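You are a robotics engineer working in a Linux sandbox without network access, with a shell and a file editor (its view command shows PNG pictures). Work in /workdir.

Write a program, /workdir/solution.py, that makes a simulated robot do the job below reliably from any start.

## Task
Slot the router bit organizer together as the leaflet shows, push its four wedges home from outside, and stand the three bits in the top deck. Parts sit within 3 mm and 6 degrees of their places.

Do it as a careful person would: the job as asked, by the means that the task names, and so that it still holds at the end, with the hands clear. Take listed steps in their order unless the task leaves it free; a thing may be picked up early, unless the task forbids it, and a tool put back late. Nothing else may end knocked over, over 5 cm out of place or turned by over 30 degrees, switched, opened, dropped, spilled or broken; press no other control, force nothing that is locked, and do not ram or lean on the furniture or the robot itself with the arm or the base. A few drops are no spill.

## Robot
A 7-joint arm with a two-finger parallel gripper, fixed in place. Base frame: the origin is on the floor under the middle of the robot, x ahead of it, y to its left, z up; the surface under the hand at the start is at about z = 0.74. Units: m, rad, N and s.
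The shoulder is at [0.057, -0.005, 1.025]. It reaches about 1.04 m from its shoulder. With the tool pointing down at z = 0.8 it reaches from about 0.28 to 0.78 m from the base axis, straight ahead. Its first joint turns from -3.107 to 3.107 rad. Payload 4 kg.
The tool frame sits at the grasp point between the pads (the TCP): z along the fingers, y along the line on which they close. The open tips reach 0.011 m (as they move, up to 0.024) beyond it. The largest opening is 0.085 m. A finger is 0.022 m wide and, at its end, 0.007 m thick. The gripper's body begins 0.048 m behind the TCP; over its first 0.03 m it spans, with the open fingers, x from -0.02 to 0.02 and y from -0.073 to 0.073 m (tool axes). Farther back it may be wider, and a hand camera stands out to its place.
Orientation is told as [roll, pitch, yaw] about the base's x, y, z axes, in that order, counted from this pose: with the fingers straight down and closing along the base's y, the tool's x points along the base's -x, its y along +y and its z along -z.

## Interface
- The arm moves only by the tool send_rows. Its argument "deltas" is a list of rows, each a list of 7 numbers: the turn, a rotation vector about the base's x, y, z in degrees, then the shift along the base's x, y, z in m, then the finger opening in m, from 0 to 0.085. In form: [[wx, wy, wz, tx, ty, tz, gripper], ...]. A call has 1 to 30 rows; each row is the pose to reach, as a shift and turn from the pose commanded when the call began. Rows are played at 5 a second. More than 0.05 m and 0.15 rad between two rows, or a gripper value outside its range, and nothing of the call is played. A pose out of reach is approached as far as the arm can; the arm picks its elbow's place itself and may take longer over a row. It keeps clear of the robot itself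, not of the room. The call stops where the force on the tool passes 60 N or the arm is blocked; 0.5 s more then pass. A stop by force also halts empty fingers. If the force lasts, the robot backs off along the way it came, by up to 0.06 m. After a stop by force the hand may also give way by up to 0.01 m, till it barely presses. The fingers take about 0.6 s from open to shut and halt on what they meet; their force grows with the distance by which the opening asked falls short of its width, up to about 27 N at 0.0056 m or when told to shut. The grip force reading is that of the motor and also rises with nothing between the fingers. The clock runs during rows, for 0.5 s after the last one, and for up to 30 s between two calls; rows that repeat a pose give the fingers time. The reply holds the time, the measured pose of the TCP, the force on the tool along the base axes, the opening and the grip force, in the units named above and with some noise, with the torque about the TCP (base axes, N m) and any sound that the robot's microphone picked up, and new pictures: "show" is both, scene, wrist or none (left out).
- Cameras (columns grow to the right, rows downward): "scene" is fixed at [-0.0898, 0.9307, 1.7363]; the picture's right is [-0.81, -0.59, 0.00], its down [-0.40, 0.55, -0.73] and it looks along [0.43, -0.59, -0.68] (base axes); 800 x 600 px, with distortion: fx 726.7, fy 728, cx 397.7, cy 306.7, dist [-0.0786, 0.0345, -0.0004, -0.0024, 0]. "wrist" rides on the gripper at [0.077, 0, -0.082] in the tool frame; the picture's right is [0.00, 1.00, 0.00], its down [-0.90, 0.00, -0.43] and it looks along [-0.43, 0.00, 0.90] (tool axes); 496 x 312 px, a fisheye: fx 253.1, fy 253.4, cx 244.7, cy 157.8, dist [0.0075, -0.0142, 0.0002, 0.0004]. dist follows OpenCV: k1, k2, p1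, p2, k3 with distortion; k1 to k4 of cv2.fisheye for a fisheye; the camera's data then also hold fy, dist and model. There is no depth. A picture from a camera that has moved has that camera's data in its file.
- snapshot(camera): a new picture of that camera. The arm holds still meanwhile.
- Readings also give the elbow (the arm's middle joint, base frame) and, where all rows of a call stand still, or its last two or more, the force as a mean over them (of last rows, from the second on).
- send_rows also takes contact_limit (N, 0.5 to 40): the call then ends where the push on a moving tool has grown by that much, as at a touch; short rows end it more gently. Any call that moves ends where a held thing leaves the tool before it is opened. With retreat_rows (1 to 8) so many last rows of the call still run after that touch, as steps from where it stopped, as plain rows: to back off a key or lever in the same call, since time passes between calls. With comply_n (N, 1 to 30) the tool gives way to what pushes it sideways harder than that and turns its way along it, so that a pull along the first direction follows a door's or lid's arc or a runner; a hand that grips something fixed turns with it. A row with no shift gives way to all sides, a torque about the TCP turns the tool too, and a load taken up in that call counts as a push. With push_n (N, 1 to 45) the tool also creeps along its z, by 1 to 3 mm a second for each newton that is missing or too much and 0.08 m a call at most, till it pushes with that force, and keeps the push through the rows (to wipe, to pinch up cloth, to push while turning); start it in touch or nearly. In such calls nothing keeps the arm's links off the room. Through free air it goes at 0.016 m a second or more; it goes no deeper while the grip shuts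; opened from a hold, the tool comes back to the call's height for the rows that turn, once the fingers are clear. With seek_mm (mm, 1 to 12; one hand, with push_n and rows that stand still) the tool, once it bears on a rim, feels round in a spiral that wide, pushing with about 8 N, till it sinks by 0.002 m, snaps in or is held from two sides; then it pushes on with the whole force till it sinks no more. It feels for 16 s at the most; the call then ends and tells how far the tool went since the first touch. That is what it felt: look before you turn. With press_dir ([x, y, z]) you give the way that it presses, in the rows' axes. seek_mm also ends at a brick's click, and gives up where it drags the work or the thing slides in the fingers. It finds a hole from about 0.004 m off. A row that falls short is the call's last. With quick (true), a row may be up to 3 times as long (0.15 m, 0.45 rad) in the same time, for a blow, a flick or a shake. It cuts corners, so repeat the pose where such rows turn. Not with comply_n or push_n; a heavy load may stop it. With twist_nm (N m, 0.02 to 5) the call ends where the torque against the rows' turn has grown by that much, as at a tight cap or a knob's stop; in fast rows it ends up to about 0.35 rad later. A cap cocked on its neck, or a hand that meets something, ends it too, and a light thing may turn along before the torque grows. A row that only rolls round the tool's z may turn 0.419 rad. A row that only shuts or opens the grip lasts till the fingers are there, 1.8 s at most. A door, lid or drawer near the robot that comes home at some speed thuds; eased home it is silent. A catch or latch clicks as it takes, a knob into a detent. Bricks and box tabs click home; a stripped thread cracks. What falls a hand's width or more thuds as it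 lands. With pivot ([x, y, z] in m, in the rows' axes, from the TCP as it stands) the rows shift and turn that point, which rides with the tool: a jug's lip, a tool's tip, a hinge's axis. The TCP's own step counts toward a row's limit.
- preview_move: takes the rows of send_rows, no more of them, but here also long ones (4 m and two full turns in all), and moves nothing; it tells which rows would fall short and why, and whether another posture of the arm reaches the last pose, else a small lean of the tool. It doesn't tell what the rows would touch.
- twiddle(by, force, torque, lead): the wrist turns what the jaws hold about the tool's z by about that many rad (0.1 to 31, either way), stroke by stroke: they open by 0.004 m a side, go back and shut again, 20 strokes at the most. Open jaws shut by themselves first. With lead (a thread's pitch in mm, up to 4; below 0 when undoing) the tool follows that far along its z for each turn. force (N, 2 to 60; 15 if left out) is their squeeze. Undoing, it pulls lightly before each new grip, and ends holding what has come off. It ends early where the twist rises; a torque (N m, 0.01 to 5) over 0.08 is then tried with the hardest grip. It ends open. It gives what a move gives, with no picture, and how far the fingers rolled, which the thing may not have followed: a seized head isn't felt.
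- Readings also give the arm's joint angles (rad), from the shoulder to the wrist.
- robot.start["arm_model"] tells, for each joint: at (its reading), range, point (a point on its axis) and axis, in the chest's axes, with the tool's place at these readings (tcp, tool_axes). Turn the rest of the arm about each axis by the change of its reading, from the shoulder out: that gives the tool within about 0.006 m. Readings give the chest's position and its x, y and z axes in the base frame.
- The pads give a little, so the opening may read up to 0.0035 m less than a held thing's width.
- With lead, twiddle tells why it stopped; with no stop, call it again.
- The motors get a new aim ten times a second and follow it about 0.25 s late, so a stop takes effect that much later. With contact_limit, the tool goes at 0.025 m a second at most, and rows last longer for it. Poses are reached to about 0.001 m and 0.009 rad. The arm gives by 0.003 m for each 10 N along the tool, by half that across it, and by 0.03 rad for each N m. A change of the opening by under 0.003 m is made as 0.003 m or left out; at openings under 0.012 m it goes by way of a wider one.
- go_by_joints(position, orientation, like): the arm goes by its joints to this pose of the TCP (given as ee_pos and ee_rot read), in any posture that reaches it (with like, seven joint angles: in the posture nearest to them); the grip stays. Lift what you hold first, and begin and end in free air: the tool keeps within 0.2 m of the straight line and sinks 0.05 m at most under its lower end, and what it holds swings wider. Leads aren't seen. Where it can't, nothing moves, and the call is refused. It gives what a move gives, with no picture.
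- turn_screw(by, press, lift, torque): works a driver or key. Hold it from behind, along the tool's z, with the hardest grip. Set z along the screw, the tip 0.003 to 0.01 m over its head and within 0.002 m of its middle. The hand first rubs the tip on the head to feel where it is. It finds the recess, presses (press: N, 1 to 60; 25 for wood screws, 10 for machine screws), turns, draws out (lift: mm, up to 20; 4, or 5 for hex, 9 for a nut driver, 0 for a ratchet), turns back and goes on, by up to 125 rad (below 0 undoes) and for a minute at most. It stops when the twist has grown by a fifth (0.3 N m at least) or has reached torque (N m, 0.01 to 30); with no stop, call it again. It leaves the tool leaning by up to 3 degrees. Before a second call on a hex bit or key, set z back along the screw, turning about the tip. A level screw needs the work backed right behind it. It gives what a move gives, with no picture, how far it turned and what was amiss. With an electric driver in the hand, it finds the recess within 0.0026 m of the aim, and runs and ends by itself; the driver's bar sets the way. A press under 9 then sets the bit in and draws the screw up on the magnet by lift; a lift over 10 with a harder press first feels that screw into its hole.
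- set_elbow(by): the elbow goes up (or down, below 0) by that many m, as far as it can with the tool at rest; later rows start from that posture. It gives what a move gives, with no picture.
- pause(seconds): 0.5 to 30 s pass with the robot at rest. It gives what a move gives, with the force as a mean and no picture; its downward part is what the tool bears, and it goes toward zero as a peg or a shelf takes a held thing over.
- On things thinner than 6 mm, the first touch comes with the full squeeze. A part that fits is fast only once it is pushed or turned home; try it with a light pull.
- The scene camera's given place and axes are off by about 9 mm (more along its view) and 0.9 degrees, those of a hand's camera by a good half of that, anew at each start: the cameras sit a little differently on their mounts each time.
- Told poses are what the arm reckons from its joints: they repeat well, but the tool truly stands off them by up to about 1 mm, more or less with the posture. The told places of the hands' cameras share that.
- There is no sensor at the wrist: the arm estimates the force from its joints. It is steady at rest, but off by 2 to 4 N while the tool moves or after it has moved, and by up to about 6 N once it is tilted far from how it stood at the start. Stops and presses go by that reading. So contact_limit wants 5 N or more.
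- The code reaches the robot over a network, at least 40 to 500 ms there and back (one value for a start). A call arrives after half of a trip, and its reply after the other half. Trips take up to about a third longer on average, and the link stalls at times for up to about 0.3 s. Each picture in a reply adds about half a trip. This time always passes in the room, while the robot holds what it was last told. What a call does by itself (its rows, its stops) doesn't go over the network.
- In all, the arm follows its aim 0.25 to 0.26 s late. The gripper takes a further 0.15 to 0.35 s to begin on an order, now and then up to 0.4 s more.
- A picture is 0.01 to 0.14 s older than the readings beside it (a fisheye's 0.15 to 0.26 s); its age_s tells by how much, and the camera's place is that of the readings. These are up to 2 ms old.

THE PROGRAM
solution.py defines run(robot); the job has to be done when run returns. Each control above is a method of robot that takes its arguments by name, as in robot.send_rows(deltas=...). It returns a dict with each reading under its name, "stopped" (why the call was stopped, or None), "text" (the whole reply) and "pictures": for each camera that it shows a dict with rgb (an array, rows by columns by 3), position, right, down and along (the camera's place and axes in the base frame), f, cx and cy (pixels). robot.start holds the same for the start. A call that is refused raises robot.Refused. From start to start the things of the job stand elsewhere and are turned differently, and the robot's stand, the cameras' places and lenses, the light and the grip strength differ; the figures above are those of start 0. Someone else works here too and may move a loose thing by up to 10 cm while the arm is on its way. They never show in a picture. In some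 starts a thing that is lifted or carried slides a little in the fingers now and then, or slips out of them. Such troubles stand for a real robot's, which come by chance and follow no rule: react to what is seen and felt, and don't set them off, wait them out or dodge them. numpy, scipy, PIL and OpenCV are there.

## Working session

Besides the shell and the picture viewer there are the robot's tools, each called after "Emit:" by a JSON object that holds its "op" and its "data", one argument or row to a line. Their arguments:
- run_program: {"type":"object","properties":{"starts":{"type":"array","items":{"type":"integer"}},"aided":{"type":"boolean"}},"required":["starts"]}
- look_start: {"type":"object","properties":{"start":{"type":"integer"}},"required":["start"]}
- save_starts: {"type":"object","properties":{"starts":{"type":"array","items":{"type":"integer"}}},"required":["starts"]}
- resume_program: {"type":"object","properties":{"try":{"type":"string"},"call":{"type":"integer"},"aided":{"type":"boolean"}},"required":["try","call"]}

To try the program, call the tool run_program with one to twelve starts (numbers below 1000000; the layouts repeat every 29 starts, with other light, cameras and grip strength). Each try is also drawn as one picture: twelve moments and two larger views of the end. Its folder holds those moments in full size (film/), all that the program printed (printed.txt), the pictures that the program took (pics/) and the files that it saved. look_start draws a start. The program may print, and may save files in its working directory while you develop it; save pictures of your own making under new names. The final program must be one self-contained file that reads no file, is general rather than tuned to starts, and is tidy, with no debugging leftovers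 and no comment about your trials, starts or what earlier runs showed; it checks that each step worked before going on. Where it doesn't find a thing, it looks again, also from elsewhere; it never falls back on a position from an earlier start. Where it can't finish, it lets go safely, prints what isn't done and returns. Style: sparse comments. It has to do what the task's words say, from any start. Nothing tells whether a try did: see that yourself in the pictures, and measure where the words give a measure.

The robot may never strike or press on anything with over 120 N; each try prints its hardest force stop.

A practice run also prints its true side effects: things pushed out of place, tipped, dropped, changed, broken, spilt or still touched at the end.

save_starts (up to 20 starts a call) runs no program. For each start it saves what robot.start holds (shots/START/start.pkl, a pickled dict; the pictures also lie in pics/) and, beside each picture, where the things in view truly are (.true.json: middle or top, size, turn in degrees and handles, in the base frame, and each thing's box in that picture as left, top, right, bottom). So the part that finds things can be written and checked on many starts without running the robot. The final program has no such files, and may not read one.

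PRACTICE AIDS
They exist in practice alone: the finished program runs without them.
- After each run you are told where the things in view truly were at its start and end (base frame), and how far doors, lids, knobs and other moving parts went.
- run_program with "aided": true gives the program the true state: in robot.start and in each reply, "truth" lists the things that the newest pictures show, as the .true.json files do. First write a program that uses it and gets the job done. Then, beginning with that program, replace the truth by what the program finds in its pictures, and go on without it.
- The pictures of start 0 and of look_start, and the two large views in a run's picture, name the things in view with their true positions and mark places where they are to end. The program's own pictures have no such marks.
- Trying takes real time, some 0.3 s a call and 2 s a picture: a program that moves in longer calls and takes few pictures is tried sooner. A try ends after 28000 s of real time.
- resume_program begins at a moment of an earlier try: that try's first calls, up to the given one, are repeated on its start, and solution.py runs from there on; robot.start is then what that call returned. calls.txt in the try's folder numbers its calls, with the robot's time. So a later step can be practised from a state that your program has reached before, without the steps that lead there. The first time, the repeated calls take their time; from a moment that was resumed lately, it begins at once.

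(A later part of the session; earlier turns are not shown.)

```bash
cd /workdir && cat src/j_job.py
```

```text
# ---------------------------------------------------------------- the job

class Failed(Exception):
    """The job can't go on."""


class Slipped(Exception):
    """The part is no longer between the fingers."""


# What setting a part down and taking it again adds to a plan's cost.
REGRIP = 2.0
# From a wedge's end to the inner face of its post, once it is home.
PINCHED = 0.030
# Prior spreads of fits: three shifts, then three turns.
SIZES = np.repeat([MM, DEG], 3)
IN_HAND = SIZES * [0.8, 0.4, 1.5, 0.25, 0.4, 0.25]
GRIPPED = SIZES * [0.4, 0.4, 0.5, 0.25, 0.4, 0.25]
SLIDING = SIZES * [0.4, 0.4, 1.5, 0.25, 0.4, 0.25]
PIVOTING = SIZES * [0.5, 0.4, 0.5, 0.25, 1.0, 0.25]
AT_REST = SIZES * [0.8, 0.8, 0.5, 0.25, 0.25, 0.3]
PUSHED = SIZES * [3.2, 3.2, 0.5, 0.25, 0.25, 1.5]
PLAY = SIZES * [0.4, 0.4, 0.2, 0.1, 0.15, 0.3]
ASIDE = [(side * y, back) for y, back in ((0.055, 0.11), (0.04, 0.08), (0.03, BACK)) for side in (1, -1)]
# The moves that flat pads leave to a part between them.
IN_PLANE = np.array([1, 0, 1, 0, 1, 0])


def on_mat(T):
    return flat(*T[:2, 3], TABLE + 13.7 * MM, heading(T))


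def downward(hand):
    """The turn about the closing axis from the fingers' direction to straight down."""
    return np.arctan2(-hand[2, 0], -hand[2, 2])


def fit_mount(floor, views, guess):
    """The floor plate's pose and the camera's mount, fitted from a guess at the mount, with their score."""
    first = views[0]
    first.mount[:] = guess
    seen = floor.at(on_mat(first.pose @ inverse(first.told) @ floor.pose))
    fit = Fit([seen], [SIZES * [10, 10, 0.5, 0.3, 0.3, 3]], views, mount_spreads=SIZES * [4, 4, 7, 0.6, 0.6, 0.6],
              reaches=(10, 8, 5, 3, 2, 1.5))
    return (fit.matched / (fit.sighted + 4)).min(), (seen.pose, first.mount.copy())


class Job:
    def __init__(self, robot):
        self.robot, self.arm = robot, Arm(robot)
        self.mount = np.zeros(6)
        self.colour = np.array([130.0, 155.0, 130.0])
        self.steps = leaflet_steps()
        self.slots = [slot for step in self.steps for slot in step]
        self.floor = self.fallen = None
        self.held = self.seat = self.seeming = self.lean = None
        self.loose, self.scenery, self.letdowns, self.unseen = [], [], [], []
        self.plan = Plan((-0.5, -1.0), (1.05, 1.0), 0.004)
        self.area = self.bare = None

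    @property
    def built(self):
        return [self.floor] + [slot.body for slot in self.slots if slot.body] if self.floor else []

    @property
    def bodies(self):
        return self.built + self.loose + self.scenery

    def besides(self, *bodies):
        return [other for other in self.bodies if other not in bodies]

    def note(self, *a, **k):
        pass

    # ------------------------------------------------------------ looking

    def look(self):
        view = View(self.robot.snapshot(camera='wrist')['pictures']['wrist'], self.mount)
        view.hand = self.arm.pose
        view.covers = [hand_body(view.hand, self.arm.opening, self.held is not None)]
        colour = bench_colour(view)
        self.colour = self.colour if colour is None else colour
        view.tints = tints(view, self.colour)
        return view

    def cruise(self, T, opening):
        """Follow a route to a pose in free air, round whatever is known to be in the way."""
        arm = self.arm
        opening = arm.grip if opening is None or self.held else opening
        load = (self.held.at(self.seat), self.plan.inland(self.area)) if self.held else ()
        poses = plan_route(Room(self.bodies), arm.aim, arm.joints[6], T, max(opening, arm.opening), *load) + [T] * 2
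        arrived = arm.follow(poses, np.where(np.arange(len(poses)) < min(3, len(poses) - 2), arm.grip, opening))
        self.check_hold()
        return arrived

    def travel(self, T, opening=None):
        """Go to a pose in free air; where the elbow strays or the arm falls short, it's set right high up."""
        arm = self.arm
        for attempt in range(4):
            if self.cruise(T, opening) and (attempt or abs(arm.joints[2]) < 0.6):
                return True
            if arm.stopped:
                arm.nudge(0.04 * EZ)
            elif self.cruise(aloft(arm.aim), opening) or arm.pose[2, 3] > 0.96:
                arm.jump(aloft(T))
            self.check_hold()
        return False

    def vantage(self, point, distance, spin, lean):
        """A hand pose from which the camera has the point before it, clear of the fingers."""
        azimuth = np.arctan2(point[1], point[0] - SHOULDER[0])
        T = hand_pose((0, 0, 0), azimuth + spin - np.pi, lean)
        sight = rotation(-EY * 19 * DEG) @ EZ
        T[:3, 3] = point - T[:3, :3] @ (distance * sight + LENS)
        return unpolar(reachable(polar(T, spin)))

    def views_of(self, point, distance, count=3):
        """Pictures of a point from different sides."""
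        views, side = [], self.side
        for spin, lean in [(side, -15 * DEG), (0, 10 * DEG), (-side, -15 * DEG)][:count]:
            for more in (0, 0.04, 0.08, 0.14):
                T = self.vantage(point, distance + more, spin, lean)
                if posture(T)[1] > 0.05 and Room(self.bodies).hand_gap([T], OPEN, 0.03) > 0.025:
                    if self.travel(T, OPEN):
                        views.append(self.look())
                    break
        return views

    @property
    def side(self):
        return QUARTER if self.arm.joints[6] > 0 else -QUARTER

    def scan(self, radius=0.48, height=1.04):
        """Pictures all along the bench."""
        scene = View(self.robot.start['pictures']['scene'], np.zeros(6))
        colour = bench_colour(scene)
        scene.tints = tints(scene, self.colour if colour is None else colour)
        seen = scene.on_level(np.argwhere(membership(scene, 'bench')[::6, ::6] > 0.5)[:, ::-1] * 6.0, TABLE) - SHOULDER
        seen = seen[np.hypot(seen[:, 0], seen[:, 1]) < 0.85]
        first, last = np.percentile(np.arctan2(seen[:, 1], seen[:, 0]), [1, 99]) if len(seen) > 100 else (-1.2, 1.4)
        azimuths = np.linspace(first + 0.12, last - 0.12, max(6, int((last - first) / 0.36)))
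        now = polar(self.arm.pose, 0)[0]
        views, side = [], self.side
        for azimuth in azimuths if abs(now - first) < abs(now - last) else azimuths[::-1]:
            if self.travel(unpolar([azimuth, radius, height, side / 6, 0, side]), OPEN):
                views.append(self.look())
        return views

    def region(self, around, radius):
        """A plan and the part of it to search: round a point or else the bench, less where finds came to nothing."""
        plan, allowed = self.plan, self.area
        if radius < 0.5:
            plan = Plan(around[:2] - radius - 0.1, around[:2] + radius + 0.1, 0.004)
            allowed = np.linalg.norm(plan.xy - around[:2], axis=-1) < radius
        misses = sum(np.linalg.norm(plan.xy - place[:2], axis=-1) < 0.022 for place in self.letdowns)
        return plan, allowed & (misses < 2)

    def seek(self, body, views, count=1, around=None, radius=1.0, grounds=(TABLE + MM,)):
        """Up to count bodies like this one in the views."""
        found, region = [], self.region(around, radius)
        for score, seen in search(body, views, self.besides(body), *region, 2 * count + 1, grounds):
            if score > body.least and all(np.linalg.norm(seen.middle - other.middle) > 0.012 for other in found):
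                level_spin(seen)
                found.append(seen)
        return found[:count]

    def survey(self):
        views = self.scan()
        green = self.plan.mosaic(views, [membership(view, 'bench') for view in views], TABLE) > 0.5
        area = ndimage.binary_erosion(bench_area(green), iterations=3)
        area &= np.linalg.norm(self.plan.xy - SHOULDER[:2], axis=-1) < 0.92
        self.plan, self.area, self.bare = self.plan.cropped(area, green)
        found = self.seek(part('floor'), views) or self.seek(part('floor', least=FAINT), self.scan(0.56, 1.1))
        if not found:
            raise Failed('the floor plate was not found')
        self.floor = found[0]
        self.scenery = self.seek(part('leaflet'), views)
        views += self.calibrate()
        self.stock(views)

    def calibrate(self):
        """Find the hand camera's true mount from views of the floor plate from three sides."""
        for attempt in range(4):
            views = self.views_of(self.floor.middle, 0.26 + 0.015 * attempt)
            if len(views) == 3:
                score, (T, mount) = best_pair(fit_mount(self.floor, views, np.r_[x, y, 0, 0, 0, 0] * MM)
                                              for x, y in itertools.product(range(-8, 9, 4), repeat=2))
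                if score > 0.55:
                    self.floor.pose, self.mount[:] = T, mount
                    return views
            self.mount[:] = 0
            self.floor = (self.seek(self.floor, views[:1], 1, self.floor.middle, 0.25)
                          or self.seek(self.floor, self.scan()) or [self.floor])[0]
        raise Failed('the floor plate could not be measured')

    def stock(self, views):
        """Find the rack, the parts and the other things on the bench."""
        self.scenery = []
        racked = group([part('rack')] + [part('cheek', shift(x, 0, 0.014)) for x in (-0.03, 0.03)])
        for rack in self.seek(racked, views) or self.seek(racked, views + self.scan(0.56, 1.1)):
            T = flat(*rack.pose[:2, 3], TABLE, heading(rack.pose))
            self.scenery.append(part('rack', T))
            self.loose += [part('cheek', T @ shift(x, 0, 0.014)) for x in (-0.03, 0.03)]
        for kind in ('deck', 'rail', 'block', 'leaflet', *BITS, 'wedge'):
            count = sum(slot.kind == kind for slot in self.slots)
            (self.loose if count else self.scenery).extend(self.seek(part(kind), views, max(count, 1)))
        if self.floor.pose[:2, 1] @ self.floor.pose[:2, 3] < 0:
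            self.floor.pose = self.floor.pose @ turn(EZ, np.pi)

    def confirm(self, body, views, others=(), recent=1):
        """Refine a loose body in close views, trying other poses too; False if the recent ones don't show it.

        Less is asked for a body that a search has found unmoved, since a plate seen edge-on shows little.
        """
        known, last = self.besides(body), slice(-recent, None)
        lift, tilt = (0.7 * MM, DEG) if body.settled else (2 * MM, 3 * DEG)
        fits = [Fit([seen], [resting(seen, lift, tilt)], views, known, reaches=(6, 4, 2.5, 1.5))
                for seen in map(body.at, [body.pose, *others])]
        fit = max(fits, key=lambda each: each.mean(each.clarity) + 0.04 * (each is fits[0]))
        seen, colour = fit.bodies[0], 0.8
        if body.kind in COLOURS and recent == 1:
            colour = overlap(seen, views[last], [evidence(views[-1], body.kind, known)])
        score = fit.mean(fit.clarity, 2, last) * (1 + colour) / 2
        self.note('conf', s=np.r_[score, fit.mean(fit.weakest, 2, last), colour, fits.index(fit)] / 1e3)
        if score < 0.27 or not body.steady and (score < 0.37 or fit.mean(fit.weakest, 2, last) < 0.15):
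            return len(views) > recent and self.confirm(body, views[last], recent=recent)
        body.pose = seen.pose
        level_spin(body)
        return True

    def locate(self, body, views, around, radius):
        """The body as it lies in the views, on the bench or on other things, or None; a doubtful find adds views."""
        if body.radius > 0.05:
            score, seen = hunt(body, views, self.bodies, around, radius)
            self.note('hunt', s=score / 1e3)
            if 0.2 < score < 0.52:
                views += self.views_of(seen.middle, 0.28)
                score, seen = hunt(body, views, self.bodies, seen.middle, 0.15)
                self.note('hunt', s=score / 1e3)
            if score > body.least:
                return seen
        if body.kind in COLOURS:
            levels = [TABLE + MM] + [TABLE + z * MM for z in (13, 62, 96)]
            for grounds in (levels[:1], levels):
                for seen in self.seek(body, views, 1, around, radius, grounds):
                    return seen
        return self.rummage(body, views, around, radius) if body.radius < 0.05 else None

    def rummage(self, body, views, around, radius):
        """A small part, however it lies, from a closer look at the likeliest patches of its colour, or None."""
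        images = [evidence(view, body.kind, self.bodies, on_top=True) for view in views]
        for centre in patches(views, images, *self.region(around, radius), 2 if len(views) < 5 else 3):
            close = self.views_of(centre, 0.22)
            for seen in self.seek(body, close, 1, centre, 0.04) if len(close) > 1 else []:
                return seen
            images = [evidence(view, body.kind, self.bodies, on_top=True) for view in close]
            for point in patches(close, images, *self.region(centre, 0.04), 1) if len(close) > 1 else []:
                score, seen = tumble(body, close, images, self.bodies, point)
                self.note('tumble', s=score / 1e3, at=point)
                if score > body.least:
                    level_spin(seen)
                    return seen
            self.letdowns.append(centre)
        return None

    def refind(self, body):
        """Look for a body round where it was, then all over the bench; it is loose again if it is found."""
        self.loose = [other for other in self.loose if other is not body]
        around = np.r_[body.middle[:2], TABLE]
        views = self.views_of(around, 0.3)
        self.track(views)
        seen = self.locate(body, views, around, 0.27)
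        if not seen and body.kind == 'cheek' and views:
            seen = self.confirm(body, views, lookalikes(body), recent=len(views)) and body
        for radius, stand in ((0.4, (0.48, 1.04)), (1.0, (0.6, 1.0))):
            if not seen:
                views = views[:3] + self.scan(*stand)
                seen = self.locate(body, views, around, radius)
        if seen:
            body.steady = body.radius > 0.05 and np.linalg.norm(seen.middle - body.middle) < 2 * MM
            body.pose, body.views = seen.pose, views
            self.loose.append(body)
        return bool(seen)

    def track(self, views, focus=(), shoved=False):
        """Refit the organizer as a whole, then the parts in focus within their play."""
        others = self.loose + self.scenery + ([self.held] if self.held else [])
        whole = group(self.built)

        def attempt(start, spreads, reaches, doubt):
            fit = Fit([whole.at(start)], [spreads], views, others, reaches=reaches, anchors=[on_mat(start)])
            return fit.mean(fit.weakest, 20) - doubt, fit.bodies[0].pose

        if not views:
            return False
        trials = [attempt(whole.pose, AT_REST, (2.5, 1.5), 0), attempt(whole.pose, PUSHED, (8, 5, 3, 1.5), 0.08)]
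        if max(score for score, _ in trials) < (0.6 if shoved else 0.4):
            trials += [attempt(shift(x, y) @ whole.pose, PUSHED, (8, 5, 3, 1.5), 0.12)
< truncated lines 301-516 >
...       elif self.track([view], goal.slot.parents, pushed):
                return self.goal_now(goal)
            else:
                self.arm.nudge(-goal.way * max(0, goal.travel + 0.012 - self.shortfall(goal)), 0.005)
                self.relocate()
                self.bring(self.goal_now(goal))
        return None

    def bring(self, goal):
        self.travel(shift(z=0.02) @ goal.before(0.012) @ inverse(self.seat))

    def shortfall(self, goal):
        self.check_hold()
        return (goal.pose[:3, 3] - self.held.pose[:3, 3]) @ goal.way

    def swaying(self, poses, axes, width):
        """The poses with a swing or a spiral added, across the floor plate's axes, that ends in the middle."""
        count, R = len(poses), self.floor.pose[:3, :3]
        phase = np.arange(1, count + 1)[:, None] * np.pi / 3 + [0, QUARTER][:len(axes)]
        size = width * np.minimum(np.linspace(0.5, 1.2, count), np.arange(count)[::-1] / 2)[:, None]
        return [pose(T[:3, 3] + R @ [x, y, 0], rotation(EZ * yaw) @ T[:3, :3])
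                for T, (x, y, yaw) in zip(poses, size * np.sin(phase) @ axes)]

    def push(self, goal, start):
        """Push on from the start pose till the part is stopped or a little past its goal.

        A long part would only turn in the fingers if one end caught, so it sways as it passes each rim.
        """
        short = (goal.pose - start @ self.seat)[:3, 3] @ goal.way
        poses = [start] * 2
        for depth, axes in goal.slot.rims if self.held.kind in ('rail', 'deck') else []:
            if short > depth + 3 * MM:
                steps = np.linspace(1.5, -4, 20)[:, None] * MM + depth
                zone = self.swaying([pose(move) @ start for move in (short - steps) * goal.way], axes, 1.3 * MM)
                poses += between(poses[-1], zone[0], 0.003) + zone[1:]
        if self.held.kind == 'red bit' and short > 20 * MM:
            # Its head only just clears a wedge's tip, so its shank is slid down the far side of the hole.
            poses += between(start, pose(goal.way * (short - 16 * MM)) @ start, 0.003)
            start = pose(self.floor.pose[:3, 0] * MM) @ start
            poses += between(poses[-1], pose(goal.way * (short - 10 * MM)) @ start, 0.003)
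        end = pose(goal.way * (short + 3 * MM - goal.slot.left)) @ start
        self.arm.follow(poses + between(poses[-1], end, 0.003) + [end], contact_limit=10)
        self.note('push', short=self.shortfall(goal), off=self.floor.pose[:3, :3].T @ (self.held.pose - goal.pose)[:3, 3],
                      rot=rotvec(inverse(goal.pose) @ self.held.pose) / DEG / 1e3)
        return self.shortfall(goal)

    def wiggle(self, goal, width):
        """Bear lightly on the rim that has caught the part, and feel from side to side."""
        short = self.shortfall(goal)
        axes = next((axes for depth, axes in goal.slot.rims[::-1] if short < depth + 3 * MM), goal.slot.rims[0][1])
        poses = [pose(depth * MM * goal.way) @ self.arm.aim for depth in np.linspace(-0.5, 2.1, 29)]
        self.arm.follow(self.swaying(poses, axes, width))
        self.check_hold()

    def insert(self, goal):
        """Bring the held part to its slot and push it in; False if it won't go."""
        arm, left, pushed, tried = self.arm, goal.slot.left, False, False
        lift = shift(z=0.7 * MM * (self.held.kind == 'wedge'))
        self.bring(goal)
        for attempt in range(10):
            tried = tried or pushed
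            goal = self.sight(goal, tried)
            if not goal:
                return False
            astray, short = goal.miss(self.held)
            self.note('miss', astray=astray, short=short)
            deep = short < left + min(8 * MM, 0.4 * (goal.travel - left))
            if pushed and deep and astray < 3 * MM + self.held.radius / 25:
                return True
            hover = lift @ goal.before(0.004) @ inverse(self.seat)
            distance, angle = apart(arm.pose, hover)
            pushed = distance < 3 * MM and angle < DEG
            if pushed:
                short, width = self.push(goal, hover), 1.4 * MM
                while short > left + 3 * MM and width < 3 * MM:
                    self.wiggle(goal, width)
                    before, short = short, self.push(goal, arm.aim)
                    width += 0.7 * MM * (before - short < 4 * MM)
            else:
                arm.glide(hover, 0.004, contact_limit=8)
                sag = self.shortfall(Goal(goal.pose))
                if self.held.kind == 'wedge' and self.shortfall(goal) > goal.travel and 2 * MM < sag < 12 * MM:
                    self.note('SAG', sag=sag)
                    self.seat = inverse(arm.pose) @ shift(z=-sag) @ self.held.pose
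            self.check_hold()
        return False

    def inspect(self, body, goal, opening):
        """Measure a part that has just been let go in its slot; a wedge is measured as it is pushed home."""
        if goal.slot.left:
            return
        views = [self.look()]
        if self.stand_off(backed(self.arm.aim, -BACK), opening, ASIDE):
            views.append(self.look())
        self.track(views, goal.slot.parents)
        body.pose = self.goal_now(goal).pose
        if not self.confirm(body, views, recent=len(views)):
            self.refind(body)

    def pinch_home(self, slot, body, short):
        """Push a wedge in from outside, with the other finger behind its post; how far short it then is."""
        arm, width = self.arm, PINCHED + short
        body.pose = self.frame(slot) @ slot.place @ shift(short)
        grips = either_way([(22 - width / 2 / MM, 0, 15)], EX, width / MM, 0, 4)
        grasp = plan_grasp(body, [Goal(body.pose)], self.bodies, grips=grips)
        if not (grasp and self.travel(backed(body.pose @ grasp.seat, BACK), grasp.opening)):
            return short
        self.track([self.look()], slot.parents)
        home = self.frame(slot) @ slot.place
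        if self.reach_in(home @ shift(short) @ grasp.seat, grasp.opening):
            gaps = np.repeat(np.linspace(short, 0, int(short / 0.004) + 1), 2)
            arm.follow([home @ shift((short + gap) / 2) @ grasp.seat for gap in gaps], gaps + PINCHED + 3 * MM)
            arm.glide(home @ shift(short / 2) @ grasp.seat)
            arm.fingers(0)
            short = arm.opening - PINCHED
        self.note('pinch', opening=arm.opening)
        self.back_out(max(arm.opening, PINCHED) + 0.012)
        body.pose = home @ shift(short)
        return short

    def adopt(self, slots):
        """Count a part that is in one of the slots as built, a wedge once it is home; False if there's none."""
        for slot, body in itertools.product(slots, self.loose):
            if body.kind == slot.kind:
                astray, short = min(goal.miss(body) for goal in slot_goals(slot, self.frame(slot)))
                if self.engaged(slot, body) and slot.left:
                    short = self.pinch_home(slot, body, max(short, 0))
                    if short < -2 * MM:
                        self.refind(body)
                elif abs(short) > 3 * MM or astray > (5 if body.kind in BITS else 3) * MM:
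                    continue
                self.note('adopt', slot.name, astray=astray, short=short)
                if abs(short) < (2 if slot.left else 3) * MM:
                    self.loose.remove(body)
                    body.pose, slot.body = self.frame(slot) @ slot.place, body
                return True
        return False

    def engaged(self, slot, body):
        """Whether a body is at least part of the way into a slot, going by its middle alone."""
        offset = apply(self.frame(slot) @ slot.place, (body.low + body.high) / 2) - body.middle
        way = self.floor.pose[:3, :3] @ slot.way
        return np.linalg.norm(np.cross(offset, way)) < 9 * MM and -6 * MM < offset @ way < slot.travel - 2 * MM

    def plan_way(self, body, goals, others, limit, halts):
        """The first grasp of a way to a goal on which the body is set down so many times, or None.

        It is stood upright at the last halt and laid down at the one before; an earlier one only moves it.
        """
        if not halts:
            return plan_grasp(body, goals, others + [body], min(limit, 25))
        best, as_is = None, [pose((0, 0, 0), body.pose[:3, :3])]
        for rest in (STANDINGS.get(body.kind, [UPRIGHT]), LAYINGS.get(body.kind, ON_SIDES[:1]), as_is)[halts - 1]:
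            stops = list(self.stops(body, others, rest))
            stops += self.rack_stops(body, others) if halts == 1 and body.kind == 'rail' else []
            for attempt in range(8):
                grasp = plan_grasp(body, stops, others + [body], limit - REGRIP * halts ** 2)
                if not grasp:
                    break
                T = grasp.goal.pose
                stops = [stop for stop in stops
                         if apart(stop.pose, T)[1] > 0.1 or halts == 1 and stop is not grasp.goal]
                if halts == 1 and body.kind == 'deck':
                    T = flat(*T[:2, 3], TABLE, heading(T))
                onward = self.plan_way(body.at(T), goals, others, limit - REGRIP - grasp.cost, halts - 1)
                if onward:
                    grasp.cost += REGRIP + onward.cost
                    best, limit = grasp, grasp.cost - halts ** 2
        return best

    def wanted(self, slots):
        """The loose parts for these slots, or just a large one that lies against the organizer."""
        bodies = [body for body in self.loose if body.kind in [slot.kind for slot in slots]]
        organizer = cKDTree(np.vstack([body.cloud for body in self.built]))
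        return [body for body in bodies if body.radius > 0.05 and body.cloud[:, 2].max() > TABLE + 0.02
                and organizer.query(body.cloud)[0].min() < 4 * MM] or bodies

    def choose(self, slots):
        """The body and grasp that serve one of the slots best; a fallen part comes first, as it may be in the way."""
        goals = {body: [goal for slot in slots if slot.kind == body.kind for goal in slot_goals(slot, self.frame(slot))]
                 for body in self.wanted(slots)}
        for bodies in ([body for body in goals if body is self.fallen], goals):
            best, limit = None, 70
            for halts, worth in enumerate((0, 5, 12, 69)):
                for body in bodies:
                    grasp = limit > worth and self.plan_way(body, goals[body], self.besides(body), limit, halts)
                    if grasp:
                        best, limit = (body, grasp), grasp.cost
            if best:
                return best
        return None, None

    def free_up(self, slots):
        """Look again at a part for which there's no grasp; if it still has none, push it into the open."""
        for body in self.wanted(slots):
            if body.doubts < 6:
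                body.doubts += 1
                shove = body.doubts > 1 and plan_shove(body, self.bodies, self.plan.inland(self.area))
                if shove and self.travel(backed(shove[0], BACK), 0):
                    self.note('SHOVE')
                    if self.reach_in(shove[0], 0):
                        self.arm.glide(shove[1], 0.005, contact_limit=8)
                    self.back_out(0)
                return self.refind(body)
        raise Failed(f'the {slots[0].kind} lies where it cannot be gripped')

    def fetch(self, kinds):
        """Look all over for a missing part, at last also for a faint likeness and where finds came to nothing."""
        for least in (SURE, FAINT):
            if any(self.refind(part(kind, self.floor.pose, least)) for kind in kinds):
                return
            self.letdowns.clear()
        raise Failed(f'the {kinds[0]} was not found')

    def fill(self, slots):
        """Work towards filling one of the slots."""
        if self.adopt(slots):
            return
        if not self.wanted(slots):
            return self.fetch(sorted({slot.kind for slot in slots}))
        body, grasp = self.choose(slots)
        if not grasp:
            return self.free_up(slots)
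        goal, origin = grasp.goal, Goal(body.pose)
        try:
            if not self.take(body, grasp):
                return
            if not goal.slot:
                self.set_down(goal, grasp.release)
            elif self.insert(goal):
                self.let_go(grasp.release)
                self.inspect(body, self.goal_now(goal), grasp.release)
            else:
                self.note('PARK')
                self.arm.nudge(-goal.way * max(0, goal.travel + 0.012 - self.shortfall(goal)), 0.005)
                self.park(origin, grasp.opening)
        except Failed:
            self.park(origin, grasp.opening)
            raise
        except Slipped:
            self.note('SLIPPED')
            self.held, self.fallen = None, body
            self.arm.fingers(grasp.release)
            self.arm.glide(backed(self.arm.aim, BACK), 0.012)
            if goal.slot and self.engaged(goal.slot, body):
                self.loose.append(body)
                self.inspect(body, goal, grasp.release)
            else:
                self.refind(body)

    def audit(self):
        """Look the organizer over; the bits count as loose until they are found in their places again."""
        views = self.views_of(self.floor.middle + 0.06 * EZ, 0.24)
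        if not self.track(views):
            views = self.relocate()
        joined = [slot for slot in self.slots if slot.kind not in BITS]
        fit = Fit([slot.body for slot in joined], [PLAY] * len(joined), views, self.bodies, reaches=(2.5, 1.5))
        self.unseen = [slot for slot, clarity, sighted in zip(joined, fit.clarity, fit.sighted)
                       if clarity @ sighted < 0.33 * sighted.sum()]
        for slot in self.steps[-1]:
            body, slot.body = slot.body, None
            self.loose.append(body)
            if not self.confirm(body, views, recent=len(views)):
                self.refind(body)

    def build(self):
        for step in self.steps:
            for attempt in itertools.count():
                slots = [slot for slot in step if not slot.body]
                if not slots:
                    break
                if attempt > 16 + 6 * len(step):
                    raise Failed(f'the {slots[0].name} would not go in')
                self.fill(slots)

    def withdraw(self):
        here = polar(self.arm.aim, self.arm.joints[6])
        self.travel(unpolar([here[0], 0.48, 1.05, 0, 0, self.side]), OPEN)


def run(robot):
    job = Job(robot)
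    try:
        job.survey()
        job.build()
        job.audit()
        job.build()
    except (Failed, Slipped) as reason:
        print(f'Stopped: {reason}.')
    job.held = None
    job.withdraw()
    missing = [slot.name for slot in job.slots if not slot.body or slot in job.unseen]
    print('Not done: ' + ', '.join(missing) if missing else 'The organizer is built and the bits stand in it.')
```

```bash
cd /workdir && sed -n 298,520p src/j_job.py
```

```text
        trials = [attempt(whole.pose, AT_REST, (2.5, 1.5), 0), attempt(whole.pose, PUSHED, (8, 5, 3, 1.5), 0.08)]
        if max(score for score, _ in trials) < (0.6 if shoved else 0.4):
            trials += [attempt(shift(x, y) @ whole.pose, PUSHED, (8, 5, 3, 1.5), 0.12)
                       for x, y in itertools.product(np.linspace(-0.018, 0.018, 5), repeat=2)]
        if max(score for score, _ in trials) < 0.4:
            trials += [attempt(shift(x, y) @ whole.pose @ turn(EZ, yaw * DEG), PUSHED, (8, 5, 3, 1.5), 0.12)
                       for yaw in (-5, 5) for x, y in itertools.product((-0.009, 0, 0.009), repeat=2)]
        score, T = best_pair(trials)
        self.note('trk', s=np.array([trials[0][0], score, len(trials)]) / 1e3)
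        if score < (0.27 if shoved else 0.38):
            return False
        self.carry_along(T)
        if focus:
            Fit([slot.body for slot in focus], [PLAY] * len(focus), views, others + self.built, reaches=(2.5, 1.5),
                anchors=[self.frame(slot) @ slot.place for slot in focus])
        return True

    def carry_along(self, T):
        """Take the floor plate to be at T, with all that is built on it."""
        change = T @ inverse(self.floor.pose)
        for body in self.built:
            body.pose = change @ body.pose

    def relocate(self):
        """Find the organizer again after it has been shifted; the views that show it."""
        views = self.views_of(self.floor.middle, 0.3)
        if not self.track(views):
            score, seen = hunt(self.floor, views + self.scan(), self.loose + self.scenery, self.floor.middle, 0.3)
            T = min((on_mat(seen.pose) @ half for half in HALF_TURNS), key=lambda T: apart(T, self.floor.pose)[1])
            self.carry_along(T if score > 0.3 else self.floor.pose)
            views = self.views_of(self.floor.middle, 0.3)
            if not self.track(views):
                raise Failed('the organizer was lost from sight')
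        return views

    def frame(self, slot):
        """The floor plate's pose as the places that this slot bears on tell it."""
        if not slot.parents:
            return self.floor.pose
        points = np.array([np.r_[parent.place[0, 3] if len(slot.parents) > 1 else slot.place[0, 3], slot.place[1:3, 3]]
                           for parent in slot.parents])
        back = inverse(self.floor.pose)
        true = np.array([apply(back @ parent.body.pose @ inverse(parent.place), point)
                         for parent, point in zip(slot.parents, points)])
        yaw = np.arctan2(*(true[-1] - true[0])[1::-1]) if len(points) > 1 else 0
        return self.floor.pose @ flat(*true.mean(0), yaw) @ pose(-points.mean(0))

    # ------------------------------------------------------------ holding

    def check_hold(self):
        if self.held:
            self.held.pose = self.arm.pose @ self.seat
            if self.arm.opening < 0.005 or 'left the tool' in (self.arm.stopped or ''):
                raise Slipped(f'the {self.held.kind} slipped')

    def fit_held(self, view, seat, spreads, frame=np.eye(4)):
        """How clearly the held part shows near a seat, and its change from there (tool frame)."""
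        solids = [Placed(solid, inverse(frame) @ seat) for solid in self.held.solids]
        held = Body(self.held.kind, solids, view.hand @ frame)
        fit = Fit([held], [spreads], [view], self.built, reaches=(4, 2.5, 1.5))
        return fit.clarity[0, 0], inverse(view.hand) @ held.pose @ inverse(frame)

    def watch_hold(self, view, pushed=False):
        """Follow the part where it has slid down the pads, or turned on them under a push; False if it's not made out.

        A wedge shows too little between the fingers; its height is felt instead.
        """
        if self.held.kind == 'wedge':
            return True
        large, now = self.held.radius > 0.05, downward(view.hand)
        pads = shift(z=0.012)
        starts = [(pads, np.eye(4), GRIPPED, 0.02 if pushed else 0.06)]
        starts += [(pads @ turn(EY, lean), shift(z=slide * MM), SLIDING, 0)
                   for slide in range(3, 49 if large else 16, 3)
                   for lean in np.linspace(now, self.lean, 1 + int(abs(now - self.lean) / 0.25))]
        starts += [(pads, turn(EY, angle * DEG), PIVOTING, 0) for angle in range(-14, 15, 2) if pushed and large]
        trials = []
        for frame, move, spreads, bonus in starts:
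            start = frame @ move @ inverse(frame)
            score, change = self.fit_held(view, start @ self.seeming, spreads, frame)
            trials.append((score + bonus, twist(untwist(change @ start) * IN_PLANE)))
        score, change = best_pair(trials)
        self.note('inhand', d=untwist(change) / SIZES / 1e3, s=np.array([trials[0][0], score]) / 1e3)
        if score > SURE and moved(change @ self.seat, self.seat, self.held) > 1.8 * MM:
            self.note('SLID')
            self.seat, self.seeming = change @ self.seat, change @ self.seeming
        self.check_hold()
        return score > SURE

    def stand_off(self, T, opening, offsets):
        """Go to the first free one of some places beside and behind a hand pose."""
        room = Room(self.bodies)
        stands = [(T @ shift(y=y, z=-back), width) for y, back in offsets for width in (OPEN, max(0.06, opening))]
        free = (stand for stand in stands
                if posture(stand[0])[1] > 0.1 and room.hand_gap(stand[:1], stand[1], 0.01) > 0.007)
        return self.travel(*next(free, (backed(T, BACK), opening)))

    def approach(self, body, grasp):
        """Look at a body from the side and from above; the views, or None if it has to be planned for anew.

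        One view doesn't tell the place of a body that leans, so those in which it was found are kept.
        """
        planned, views = body.pose, [] if body.settled else body.views
        for offsets in (ASIDE, [(0, BACK)]):
            if not self.stand_off(body.pose @ grasp.seat, grasp.opening, offsets):
                return None
            views.append(self.look())
            if not self.confirm(body, views, lookalikes(body)):
                self.letdowns.append(body.middle)
                self.refind(body)
                return None
            if moved(planned, body.pose, body) > 0.008 or apart(planned, body.pose)[1] > 6 * DEG:
                return None
        return views

    def reach_in(self, T, opening):
        arm = self.arm
        arm.fingers(opening)
        if arm.glide(backed(T, 0.03), contact_limit=10):
            arm.glide(T, 0.005, contact_limit=8)
        return apart(arm.pose, T)[0] < 3 * MM

    def back_out(self, opening):
        self.arm.fingers(opening)
        self.arm.glide(backed(self.arm.aim, BACK), 0.012)

    def take(self, body, grasp):
        """Grip a body and lift it; False if it has to be planned for anew."""
        arm = self.arm
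        views = self.approach(body, grasp)
        if not views:
            return False
        hand, body.views = body.pose @ grasp.seat, []
        if self.reach_in(hand, grasp.opening) and self.confirm(body, views + [self.look()]):
            offset = untwist(inverse(arm.pose) @ body.pose @ grasp.seat) * IN_PLANE
            arm.fingers(0)
            if -0.004 < arm.opening - grasp.width < 0.002:
                self.held, self.seat, self.lean = body, twist(offset) @ inverse(grasp.seat), downward(arm.pose)
                score, change = self.fit_held(self.look(), self.seat, IN_HAND)
                self.note('gripped', d=untwist(change) / SIZES / 1e3, s=score / 1e3)
                if score > 0.3:
                    self.seeming, self.seat = change @ self.seat, twist(untwist(change) * (1 - IN_PLANE)) @ self.seat
                    body.steady, body.least = False, SURE
                    self.loose.remove(body)
                    self.letdowns.clear()
                    arm.nudge(0.025 * EZ, 0.008)
                    self.check_hold()
                    return True
                self.held = None
        body.missed.append(hand)
        self.back_out(grasp.opening)
        return False

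    def let_go(self, opening):
        self.check_hold()
        self.loose.append(self.held)
        self.held = None
        self.back_out(opening)

    def stops(self, body, others, rest):
        """Goals that set the body down on bare bench, in all headings, near it and within easy reach."""
        plan = self.plan
        cloud = np.vstack([other.cloud[::3, :2] for other in others])
        free = self.bare & self.area & (cKDTree(cloud).query(plan.xy, distance_upper_bound=0.005)[0] > 0.005)
        space = (ndimage.distance_transform_edt(free) * plan.cell).astype(np.float32)
        way = (np.linalg.norm(plan.xy - body.middle[:2], axis=-1)
               + 3 * np.maximum(np.abs(np.linalg.norm(plan.xy, axis=-1) - 0.55) - 0.07, 0))
        for yaw in np.arange(8) * np.pi / 4:
            there = body.at(turn(EZ, yaw) @ rest)
            footprint = plan.stencil(there.cloud[:, :2] - there.middle[:2], body.radius) > 0
            clear = cv2.erode(space, footprint.astype(np.uint8))
            cost = np.where(clear > 0.008, way + 12 * np.maximum(0.045 - clear, 0), np.inf)
            for _ in range(3):
                if cost.min() < np.inf:
                    spot = plan.xy.reshape(-1, 2)[cost.argmin()]
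                    cost[np.linalg.norm(plan.xy - spot, axis=-1) < 0.1] = np.inf
                    yield Goal(pose(np.r_[spot - there.middle[:2], TABLE - there.cloud[:, 2].min()]) @ there.pose)

    def rack_stops(self, body, others):
        """Goals that stand the rail across the empty rack, where a finger has room below its notch."""
        box = np.array([[body.low, body.high]])
        return [Goal(T, seat=-14 * MM) for rack in others if rack.kind == 'rack' and rack.pose[2, 2] > 0.9
                for y, yaw in itertools.product((-0.06, 0, 0.06), np.arange(8) * np.pi / 4)
                for T in [rack.pose @ flat(0, y, 14 * MM, yaw)] if abs(np.sin(yaw)) < 0.9
                and Room([other for other in others if other is not rack]).gap(T, box, 0.01) > 0.006]

    def set_down(self, goal, opening):
        body = self.held
        self.travel(goal.before(0.035) @ inverse(self.seat))
        self.watch_hold(self.look())
        if self.arm.glide(goal.before(0.012) @ inverse(self.seat), 0.005, contact_limit=8):
            self.arm.glide(goal.before(-0.0015) @ inverse(self.seat), 0.002, contact_limit=7)
        self.let_go(opening)
        body.pose = shift(z=max(0, TABLE - body.cloud[:, 2].min())) @ body.pose
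        level_spin(body)
        if body.radius > 0.05 and np.abs(body.pose[2, :3]).max() < 0.95:
            self.refind(body)

    def park(self, origin, opening):
        """Put the held part back, or else down in the same way where the hand can get to as it holds it now."""
        room, rest = Room(self.bodies), pose((0, 0, 0), origin.pose[:3, :3])
        for goal in itertools.chain([origin], self.stops(self.held, self.bodies, rest), [origin]):
            poses = [goal.before(height) @ inverse(self.seat) for height in (0, 0.035)]
            if reach_cost(poses) < 1.5 and room.hand_gap(poses, opening) > 0.5 * MM:
                break
        self.set_down(goal, opening)

    # ------------------------------------------------------------ fitting a part

    def goal_now(self, goal):
        return min(slot_goals(goal.slot, self.frame(goal.slot)), key=lambda g: apart(g.pose, goal.pose)[1])

    def sight(self, goal, pushed):
        """Look at the held part and its slot; the goal as it stands now, or None if the part isn't made out."""
        for attempt in range(3):
            view = self.look()
            if not self.watch_hold(view, pushed or attempt > 0):
                self.arm.nudge(-0.012 * goal.way, 0.005)
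            elif self.track([view], goal.slot.parents, pushed):
                return self.goal_now(goal)
            else:
                self.arm.nudge(-goal.way * max(0, goal.travel + 0.012 - self.shortfall(goal)), 0.005)
                self.relocate()
```

```bash
cd /workdir && cat src/g_arm.py && grep -n "p9[0-9]\|p10[0-9]" runs/034_start133/log.txt | head -60
```

```text
# ---------------------------------------------------------------- arm

DOWN = np.diag([-1.0, 1.0, -1.0])
SHOULDER = np.array([0.06, 0.0, 1.025])
UPPER_ARM, FOREARM, WRIST = 0.4208, 0.3143, 0.3095
JOINT_LIMITS = np.array([3.05, 2.19, 3.05, 2.53, 3.05, 2.04, 3.05])
OPEN = 0.085
LENS = np.array([0.077, 0.0, -0.082])


def hand_pose(position, yaw, lean=0.0):
    """Fingers down; the camera looks along yaw, and lean tips the fingers that way too."""
    return pose(position, rotation(EZ * yaw) @ rotation(-EY * lean) @ DOWN)


def euler(T):
    R = T[:3, :3] @ DOWN
    return [np.arctan2(R[2, 1], R[2, 2]), -np.arcsin(np.clip(R[2, 0], -1, 1)), np.arctan2(R[1, 0], R[0, 0])]


def posture(T):
    """Elbow-up joint angles for a hand pose and their least room to a limit; below 0 it's out of reach."""
    w = T[:3, 3] - WRIST * T[:3, 2] - SHOULDER
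    span = np.linalg.norm(w)
    bend = np.arccos(np.clip((span ** 2 - UPPER_ARM ** 2 - FOREARM ** 2) / (2 * UPPER_ARM * FOREARM), -1, 1))
    q1 = np.arctan2(w[1], w[0])
    q2 = np.arccos(w[2] / span) - np.arctan2(FOREARM * np.sin(bend), UPPER_ARM + FOREARM * np.cos(bend))
    M = (rotation(EZ * q1) @ rotation(EY * (q2 + bend))).T @ T[:3, :3] * [-1, -1, 1]
    q = np.array([q1, q2, 0, bend, -np.arctan2(M[1, 2], M[0, 2]), np.arccos(np.clip(M[2, 2], -1, 1)),
                  -np.arctan2(M[2, 1], -M[2, 0])])
    return q, min((JOINT_LIMITS - np.abs(q)).min(), 2 * (bend - 0.47), q[5] - 0.15, 1.9 - abs(q[4]))


def tip_reach(opening):
    return -0.033 + np.sqrt(0.0575 ** 2 - (opening / 2 - 0.0057) ** 2)


def gripper(opening):
    """The hand and wrist as boxes in the tool frame, each as its low and high corner."""
    half, tip = opening / 2 / MM, tip_reach(opening) / MM
    finger = [(11, half, half + 8, tip - 14, tip), (11, half, half + 15, tip - 37, tip - 14),
              (14, half + 1, half + 25, tip - 45, tip - 37), (20, half + 1, half + 32, -62, tip - 45)]
    wide = max(half + 32, 64)
    boxes = [((-x, y0, z0), (x, y1, z1)) for x, a, b, z0, z1 in finger for y0, y1 in ((a, b), (-b, -a))]
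    boxes += [((-22, -wide, -80), (22, wide, -48)), ((-51, -64, -130), (44, 64, -78)),
              ((40, -27, -130), (102, 27, -68)), ((-48, -48, -330), (48, 48, -130)), ((0, -47, -200), (90, 47, -130))]
    return np.array(boxes) * MM


def hand_body(T, opening, holding):
    """What the hand hides from its camera."""
    boxes = gripper(opening)[:9] / MM + [[-1.5], [1.5]]
    if holding:
        boxes[:8:2, 0, 1] += 2.5
        boxes[1:8:2, 1, 1] -= 2.5
    return Body('hand', [block(*box.T) for box in boxes], T)


def between(A, B, step=0.04, swing=0.12):
    """Poses along the straight way from A to B, without A."""
    move, spin = B[:3, 3] - A[:3, 3], rotvec(B[:3, :3] @ A[:3, :3].T)
    n = int(max(1, np.ceil(np.linalg.norm(move) / step), np.ceil(np.linalg.norm(spin) / swing)))
    return [pose(A[:3, 3] + move * t, rotation(spin * t) @ A[:3, :3]) for t in np.arange(1, n + 1) / n]


def polar(T, roll):
    """A hand pose as azimuth, radius, height, tilt (2) and spin, with the spin nearest to that wrist roll."""
    x, y = T[:2, 3] - SHOULDER[:2]
    azimuth = np.arctan2(y, x)
    R = rotation(-EZ * azimuth) @ T[:3, :3] @ DOWN
    tilt = unit(np.cross(EZ, R[:, 2])) * np.arccos(np.clip(R[2, 2], -1, 1))
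    spin = roll + wrap(heading(rotation(-tilt) @ R) + np.pi - roll)
    return np.array([azimuth, np.hypot(x, y), T[2, 3], tilt[0], tilt[1], spin])


def unpolar(c):
    R = rotation(EZ * c[0]) @ rotation([c[3], c[4], 0]) @ rotation(EZ * (c[5] - np.pi)) @ DOWN
    return pose((SHOULDER[0] + c[1] * np.cos(c[0]), c[1] * np.sin(c[0]), c[2]), R)


def sweep(a, b, pace=1.0):
    """Row poses from one polar pose to another, with short steps at both ends."""
    marks = [unpolar(a + (b - a) * t) for t in np.linspace(0, 1, 9)]
    length, angle = np.max([apart(A, B) for A, B in zip(marks, marks[1:])], 0) * 8
    n = int(np.ceil(max(length / 0.042, angle / 0.13) / pace - 0.01))
    return [unpolar(a + (b - a) * min((k + 0.4) / (n - 0.2), 1)) for k in range(n + 1)] if n else []


class Arm:
    """`aim` is the pose last commanded, which rows count from; `pose` is the measured one."""

    def __init__(self, robot):
        self.robot = robot
        self.grip = OPEN
        self.note(robot.start)
        self.aim = self.pose

    def note(self, reply):
        roll, pitch, yaw = reply['ee_rot']
        self.pose = pose(reply['ee_pos'], rotation(EZ * yaw) @ rotation(EY * pitch) @ rotation(EX * roll) @ DOWN)
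        self.joints = np.array(reply['joint angles'])
        self.opening = reply['opening']
        self.stopped = reply['stopped']

    def follow(self, poses, grips=None, **options):
        """Play poses as rows; False if the arm was stopped or fell short."""
        grips = np.full(len(poses), self.grip) if grips is None else grips
        for first in range(0, len(poses), 30):
            rows = [[*(rotvec(T[:3, :3] @ self.aim[:3, :3].T) / DEG), *(T[:3, 3] - self.aim[:3, 3]), grip]
                    for T, grip in zip(poses[first:first + 30], grips[first:])]
            try:
                self.note(self.robot.send_rows(deltas=np.round(rows, 6).tolist(), **options))
            except self.robot.Refused:
                return False
            self.aim, self.grip = poses[first + len(rows) - 1], rows[-1][6]
            distance, angle = apart(self.aim, self.pose)
            if self.stopped or distance > 6 * MM or angle > 2.5 * DEG:
                self.aim = self.pose
                return False
            if not options:
                self.aim = self.aim @ twist(0.3 * untwist(inverse(self.aim) @ self.pose))
        return True

    def glide(self, T, step=0.02, **options):
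        return self.follow(between(self.aim, T, step, min(0.12, step * 6)) + [T], **options)

    def nudge(self, move, step=0.02, **options):
        return self.glide(pose(move) @ self.aim, step, **options)

    def jump(self, T):
        """Go by the joints into the elbow-up posture."""
        try:
            self.note(self.robot.go_by_joints(position=T[:3, 3].tolist(), orientation=[float(a) for a in euler(T)],
                                              like=posture(T)[0].tolist()))
        except self.robot.Refused:
            return False
        self.aim = self.pose
        return not self.stopped

    def fingers(self, opening):
        self.follow([self.aim] * 2, [float(np.clip(opening, 0, OPEN))] * 2)
254:544 c276 p90    trk s [0.78 0.78 2.  ] F 0
255:544 c276 p90   track True [-0.16 -0.86 -0.43 -0.18  0.03 -0.17]
256:544 c276 p90   refind wedge True [821. 393. 751.] [ 0.01 -0.03  1.  ]
257:544 c276 p90  took False opening 85.1
258:544 c276 p90 FILL 19 ['top wedge of the left cheek']
259:544 c276 p90  take wedge [821. 393. 751.] cost 11.1 lean 32 open 61/55 seat [ 0.  13.5 27.3] -> aside
260:552 c278 p91    conf s [0.74 0.89 0.9  0.  ] F 0
261:552 c278 p91   confirm True [-1.49  0.28 -0.08  0.49 -0.23  1.85] z 740.1
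262:554 c280 p92    conf s [0.8  0.88 0.97 0.  ] F 0
263:554 c280 p92   confirm True [ 0.46 -0.07 -0.16  0.46  0.19 -0.27] z 740.1
264:560 c284 p93    conf s [0.72 0.91 0.9  0.  ] F 0
265:560 c284 p93   confirm True [-0.14 -0.02 -0.19  0.68  0.53 -0.03] z 740.1
266:566 c287 p93  took False opening 61.2
267:566 c287 p93 FILL 20 ['top wedge of the left cheek']
268:566 c287 p93  take wedge [822. 392. 750.] cost 11.9 lean 30 open 61/55 seat [ 0.  13.4 27.3] -> aside
269:580 c291 p93   jump [ 0.45  0.3   0.02  1.73 -0.27  0.62 -2.66]
270:583 c293 p94    conf s [0.19 0.04 0.33 3.  ] F 0
271:583 c293 p94   confirm False [-0. -0.  0.  0.  0.  0.] z 740.1
272:600 c300 p96   jump [ 0.29  0.66 -0.02  1.03 -0.24  1.5   1.77]
273:603 c302 p97    trk s [0.74 0.74 2.  ] F 0
274:603 c302 p97   track True [-0.37  0.23 -0.08  0.08 -0.06  0.03]
275:603 c302 p97   refind wedge True [834. 384. 752.] [ 0.01 -0.04  1.  ]
276:603 c302 p97  took False opening 85.1
277:603 c302 p97 FILL 21 ['top wedge of the left cheek']
278:603 c302 p97  take wedge [834. 384. 752.] cost 14.1 lean 32 open 61/55 seat [ 0.  13.5 27.4] -> aside
279:610 c304 p98    conf s [0.79 0.87 0.9  0.  ] F 0
280:610 c304 p98   confirm True [-1.7  -0.55 -0.05  0.61 -0.13  1.21] z 741.3
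281:613 c306 p99    conf s [0.82 0.94 0.96 0.  ] F 0
282:613 c306 p99   confirm True [ 0.58 -0.16 -0.29  0.42  0.04 -0.17] z 741.0
283:619 c310 p100    conf s [0.77 0.94 0.92 0.  ] F 0
284:619 c310 p100   confirm True [-0.03  0.15 -0.46  1.81  0.38  0.54] z 740.8
285:625 c313 p100  took False opening 61.6
286:625 c313 p100 FILL 22 ['top wedge of the left cheek']
287:625 c313 p100  take wedge [835. 384. 751.] cost 8.9 lean 30 open 36/30 seat [13.  12.  34.7] -> aside
288:638 c316 p100   jump [ 0.45  0.31  0.03  1.7  -0.27  0.66 -2.65]
289:641 c318 p101    conf s [0.27 0.43 0.28 2.  ] F 0
290:641 c318 p101   confirm False [-0.  0. -0.  0.  0.  0.] z 740.8
291:658 c325 p103   jump [ 0.27  0.66 -0.02  1.03 -0.25  1.5   1.77]
292:661 c327 p104    trk s [0.77 0.77 2.  ] F 0
293:661 c327 p104   track True [-0.1  -0.01  0.11  0.04  0.03 -0.  ]
294:661 c327 p104   refind wedge True [846. 377. 751.] [-0.01 -0.03  1.  ]
295:661 c327 p104  took False opening 85.1
296:661 c327 p104 FILL 23 ['top wedge of the left cheek']
297:661 c327 p104  take wedge [846. 377. 751.] cost 8.3 lean 32 open 36/30 seat [13.  12.  34.7] -> aside
298:679 c331 p104   jump [ 0.44  0.29  0.03  1.76 -0.3   0.57 -2.61]
299:681 c333 p105    conf s [0.54 0.66 0.56 0.  ] F 0
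300:681 c333 p105   confirm True [ 0.28  1.36  0.12 -0.29  0.32  0.51] z 740.8
301:684 c335 p106    conf s [0.63 0.93 0.77 0.  ] F 0
302:684 c335 p106   confirm True [-0.76 -1.21 -1.02 -0.5  -0.94  0.28] z 740.1
303:690 c339 p107    conf s [0.69 0.76 0.82 0.  ] F 0
304:690 c339 p107   confirm True [-0.19 -0.73 -0.38  0.01  0.25  0.57] z 739.7
305:692 c341 p108    gripped d [-0.42  0.27  0.75  0.01 -0.01 -0.04] s 0.58 F 0
306:694 c342 p108  took True opening 17.9
307:706 c348 p109 FILL 24 ['top wedge of the left cheek']
308:706 c348 p109  take wedge [581. 344. 750.] cost 0.1 lean 0 open 30/24 seat [17.5  0.  27. ] -> top wedge of the left cheek
```

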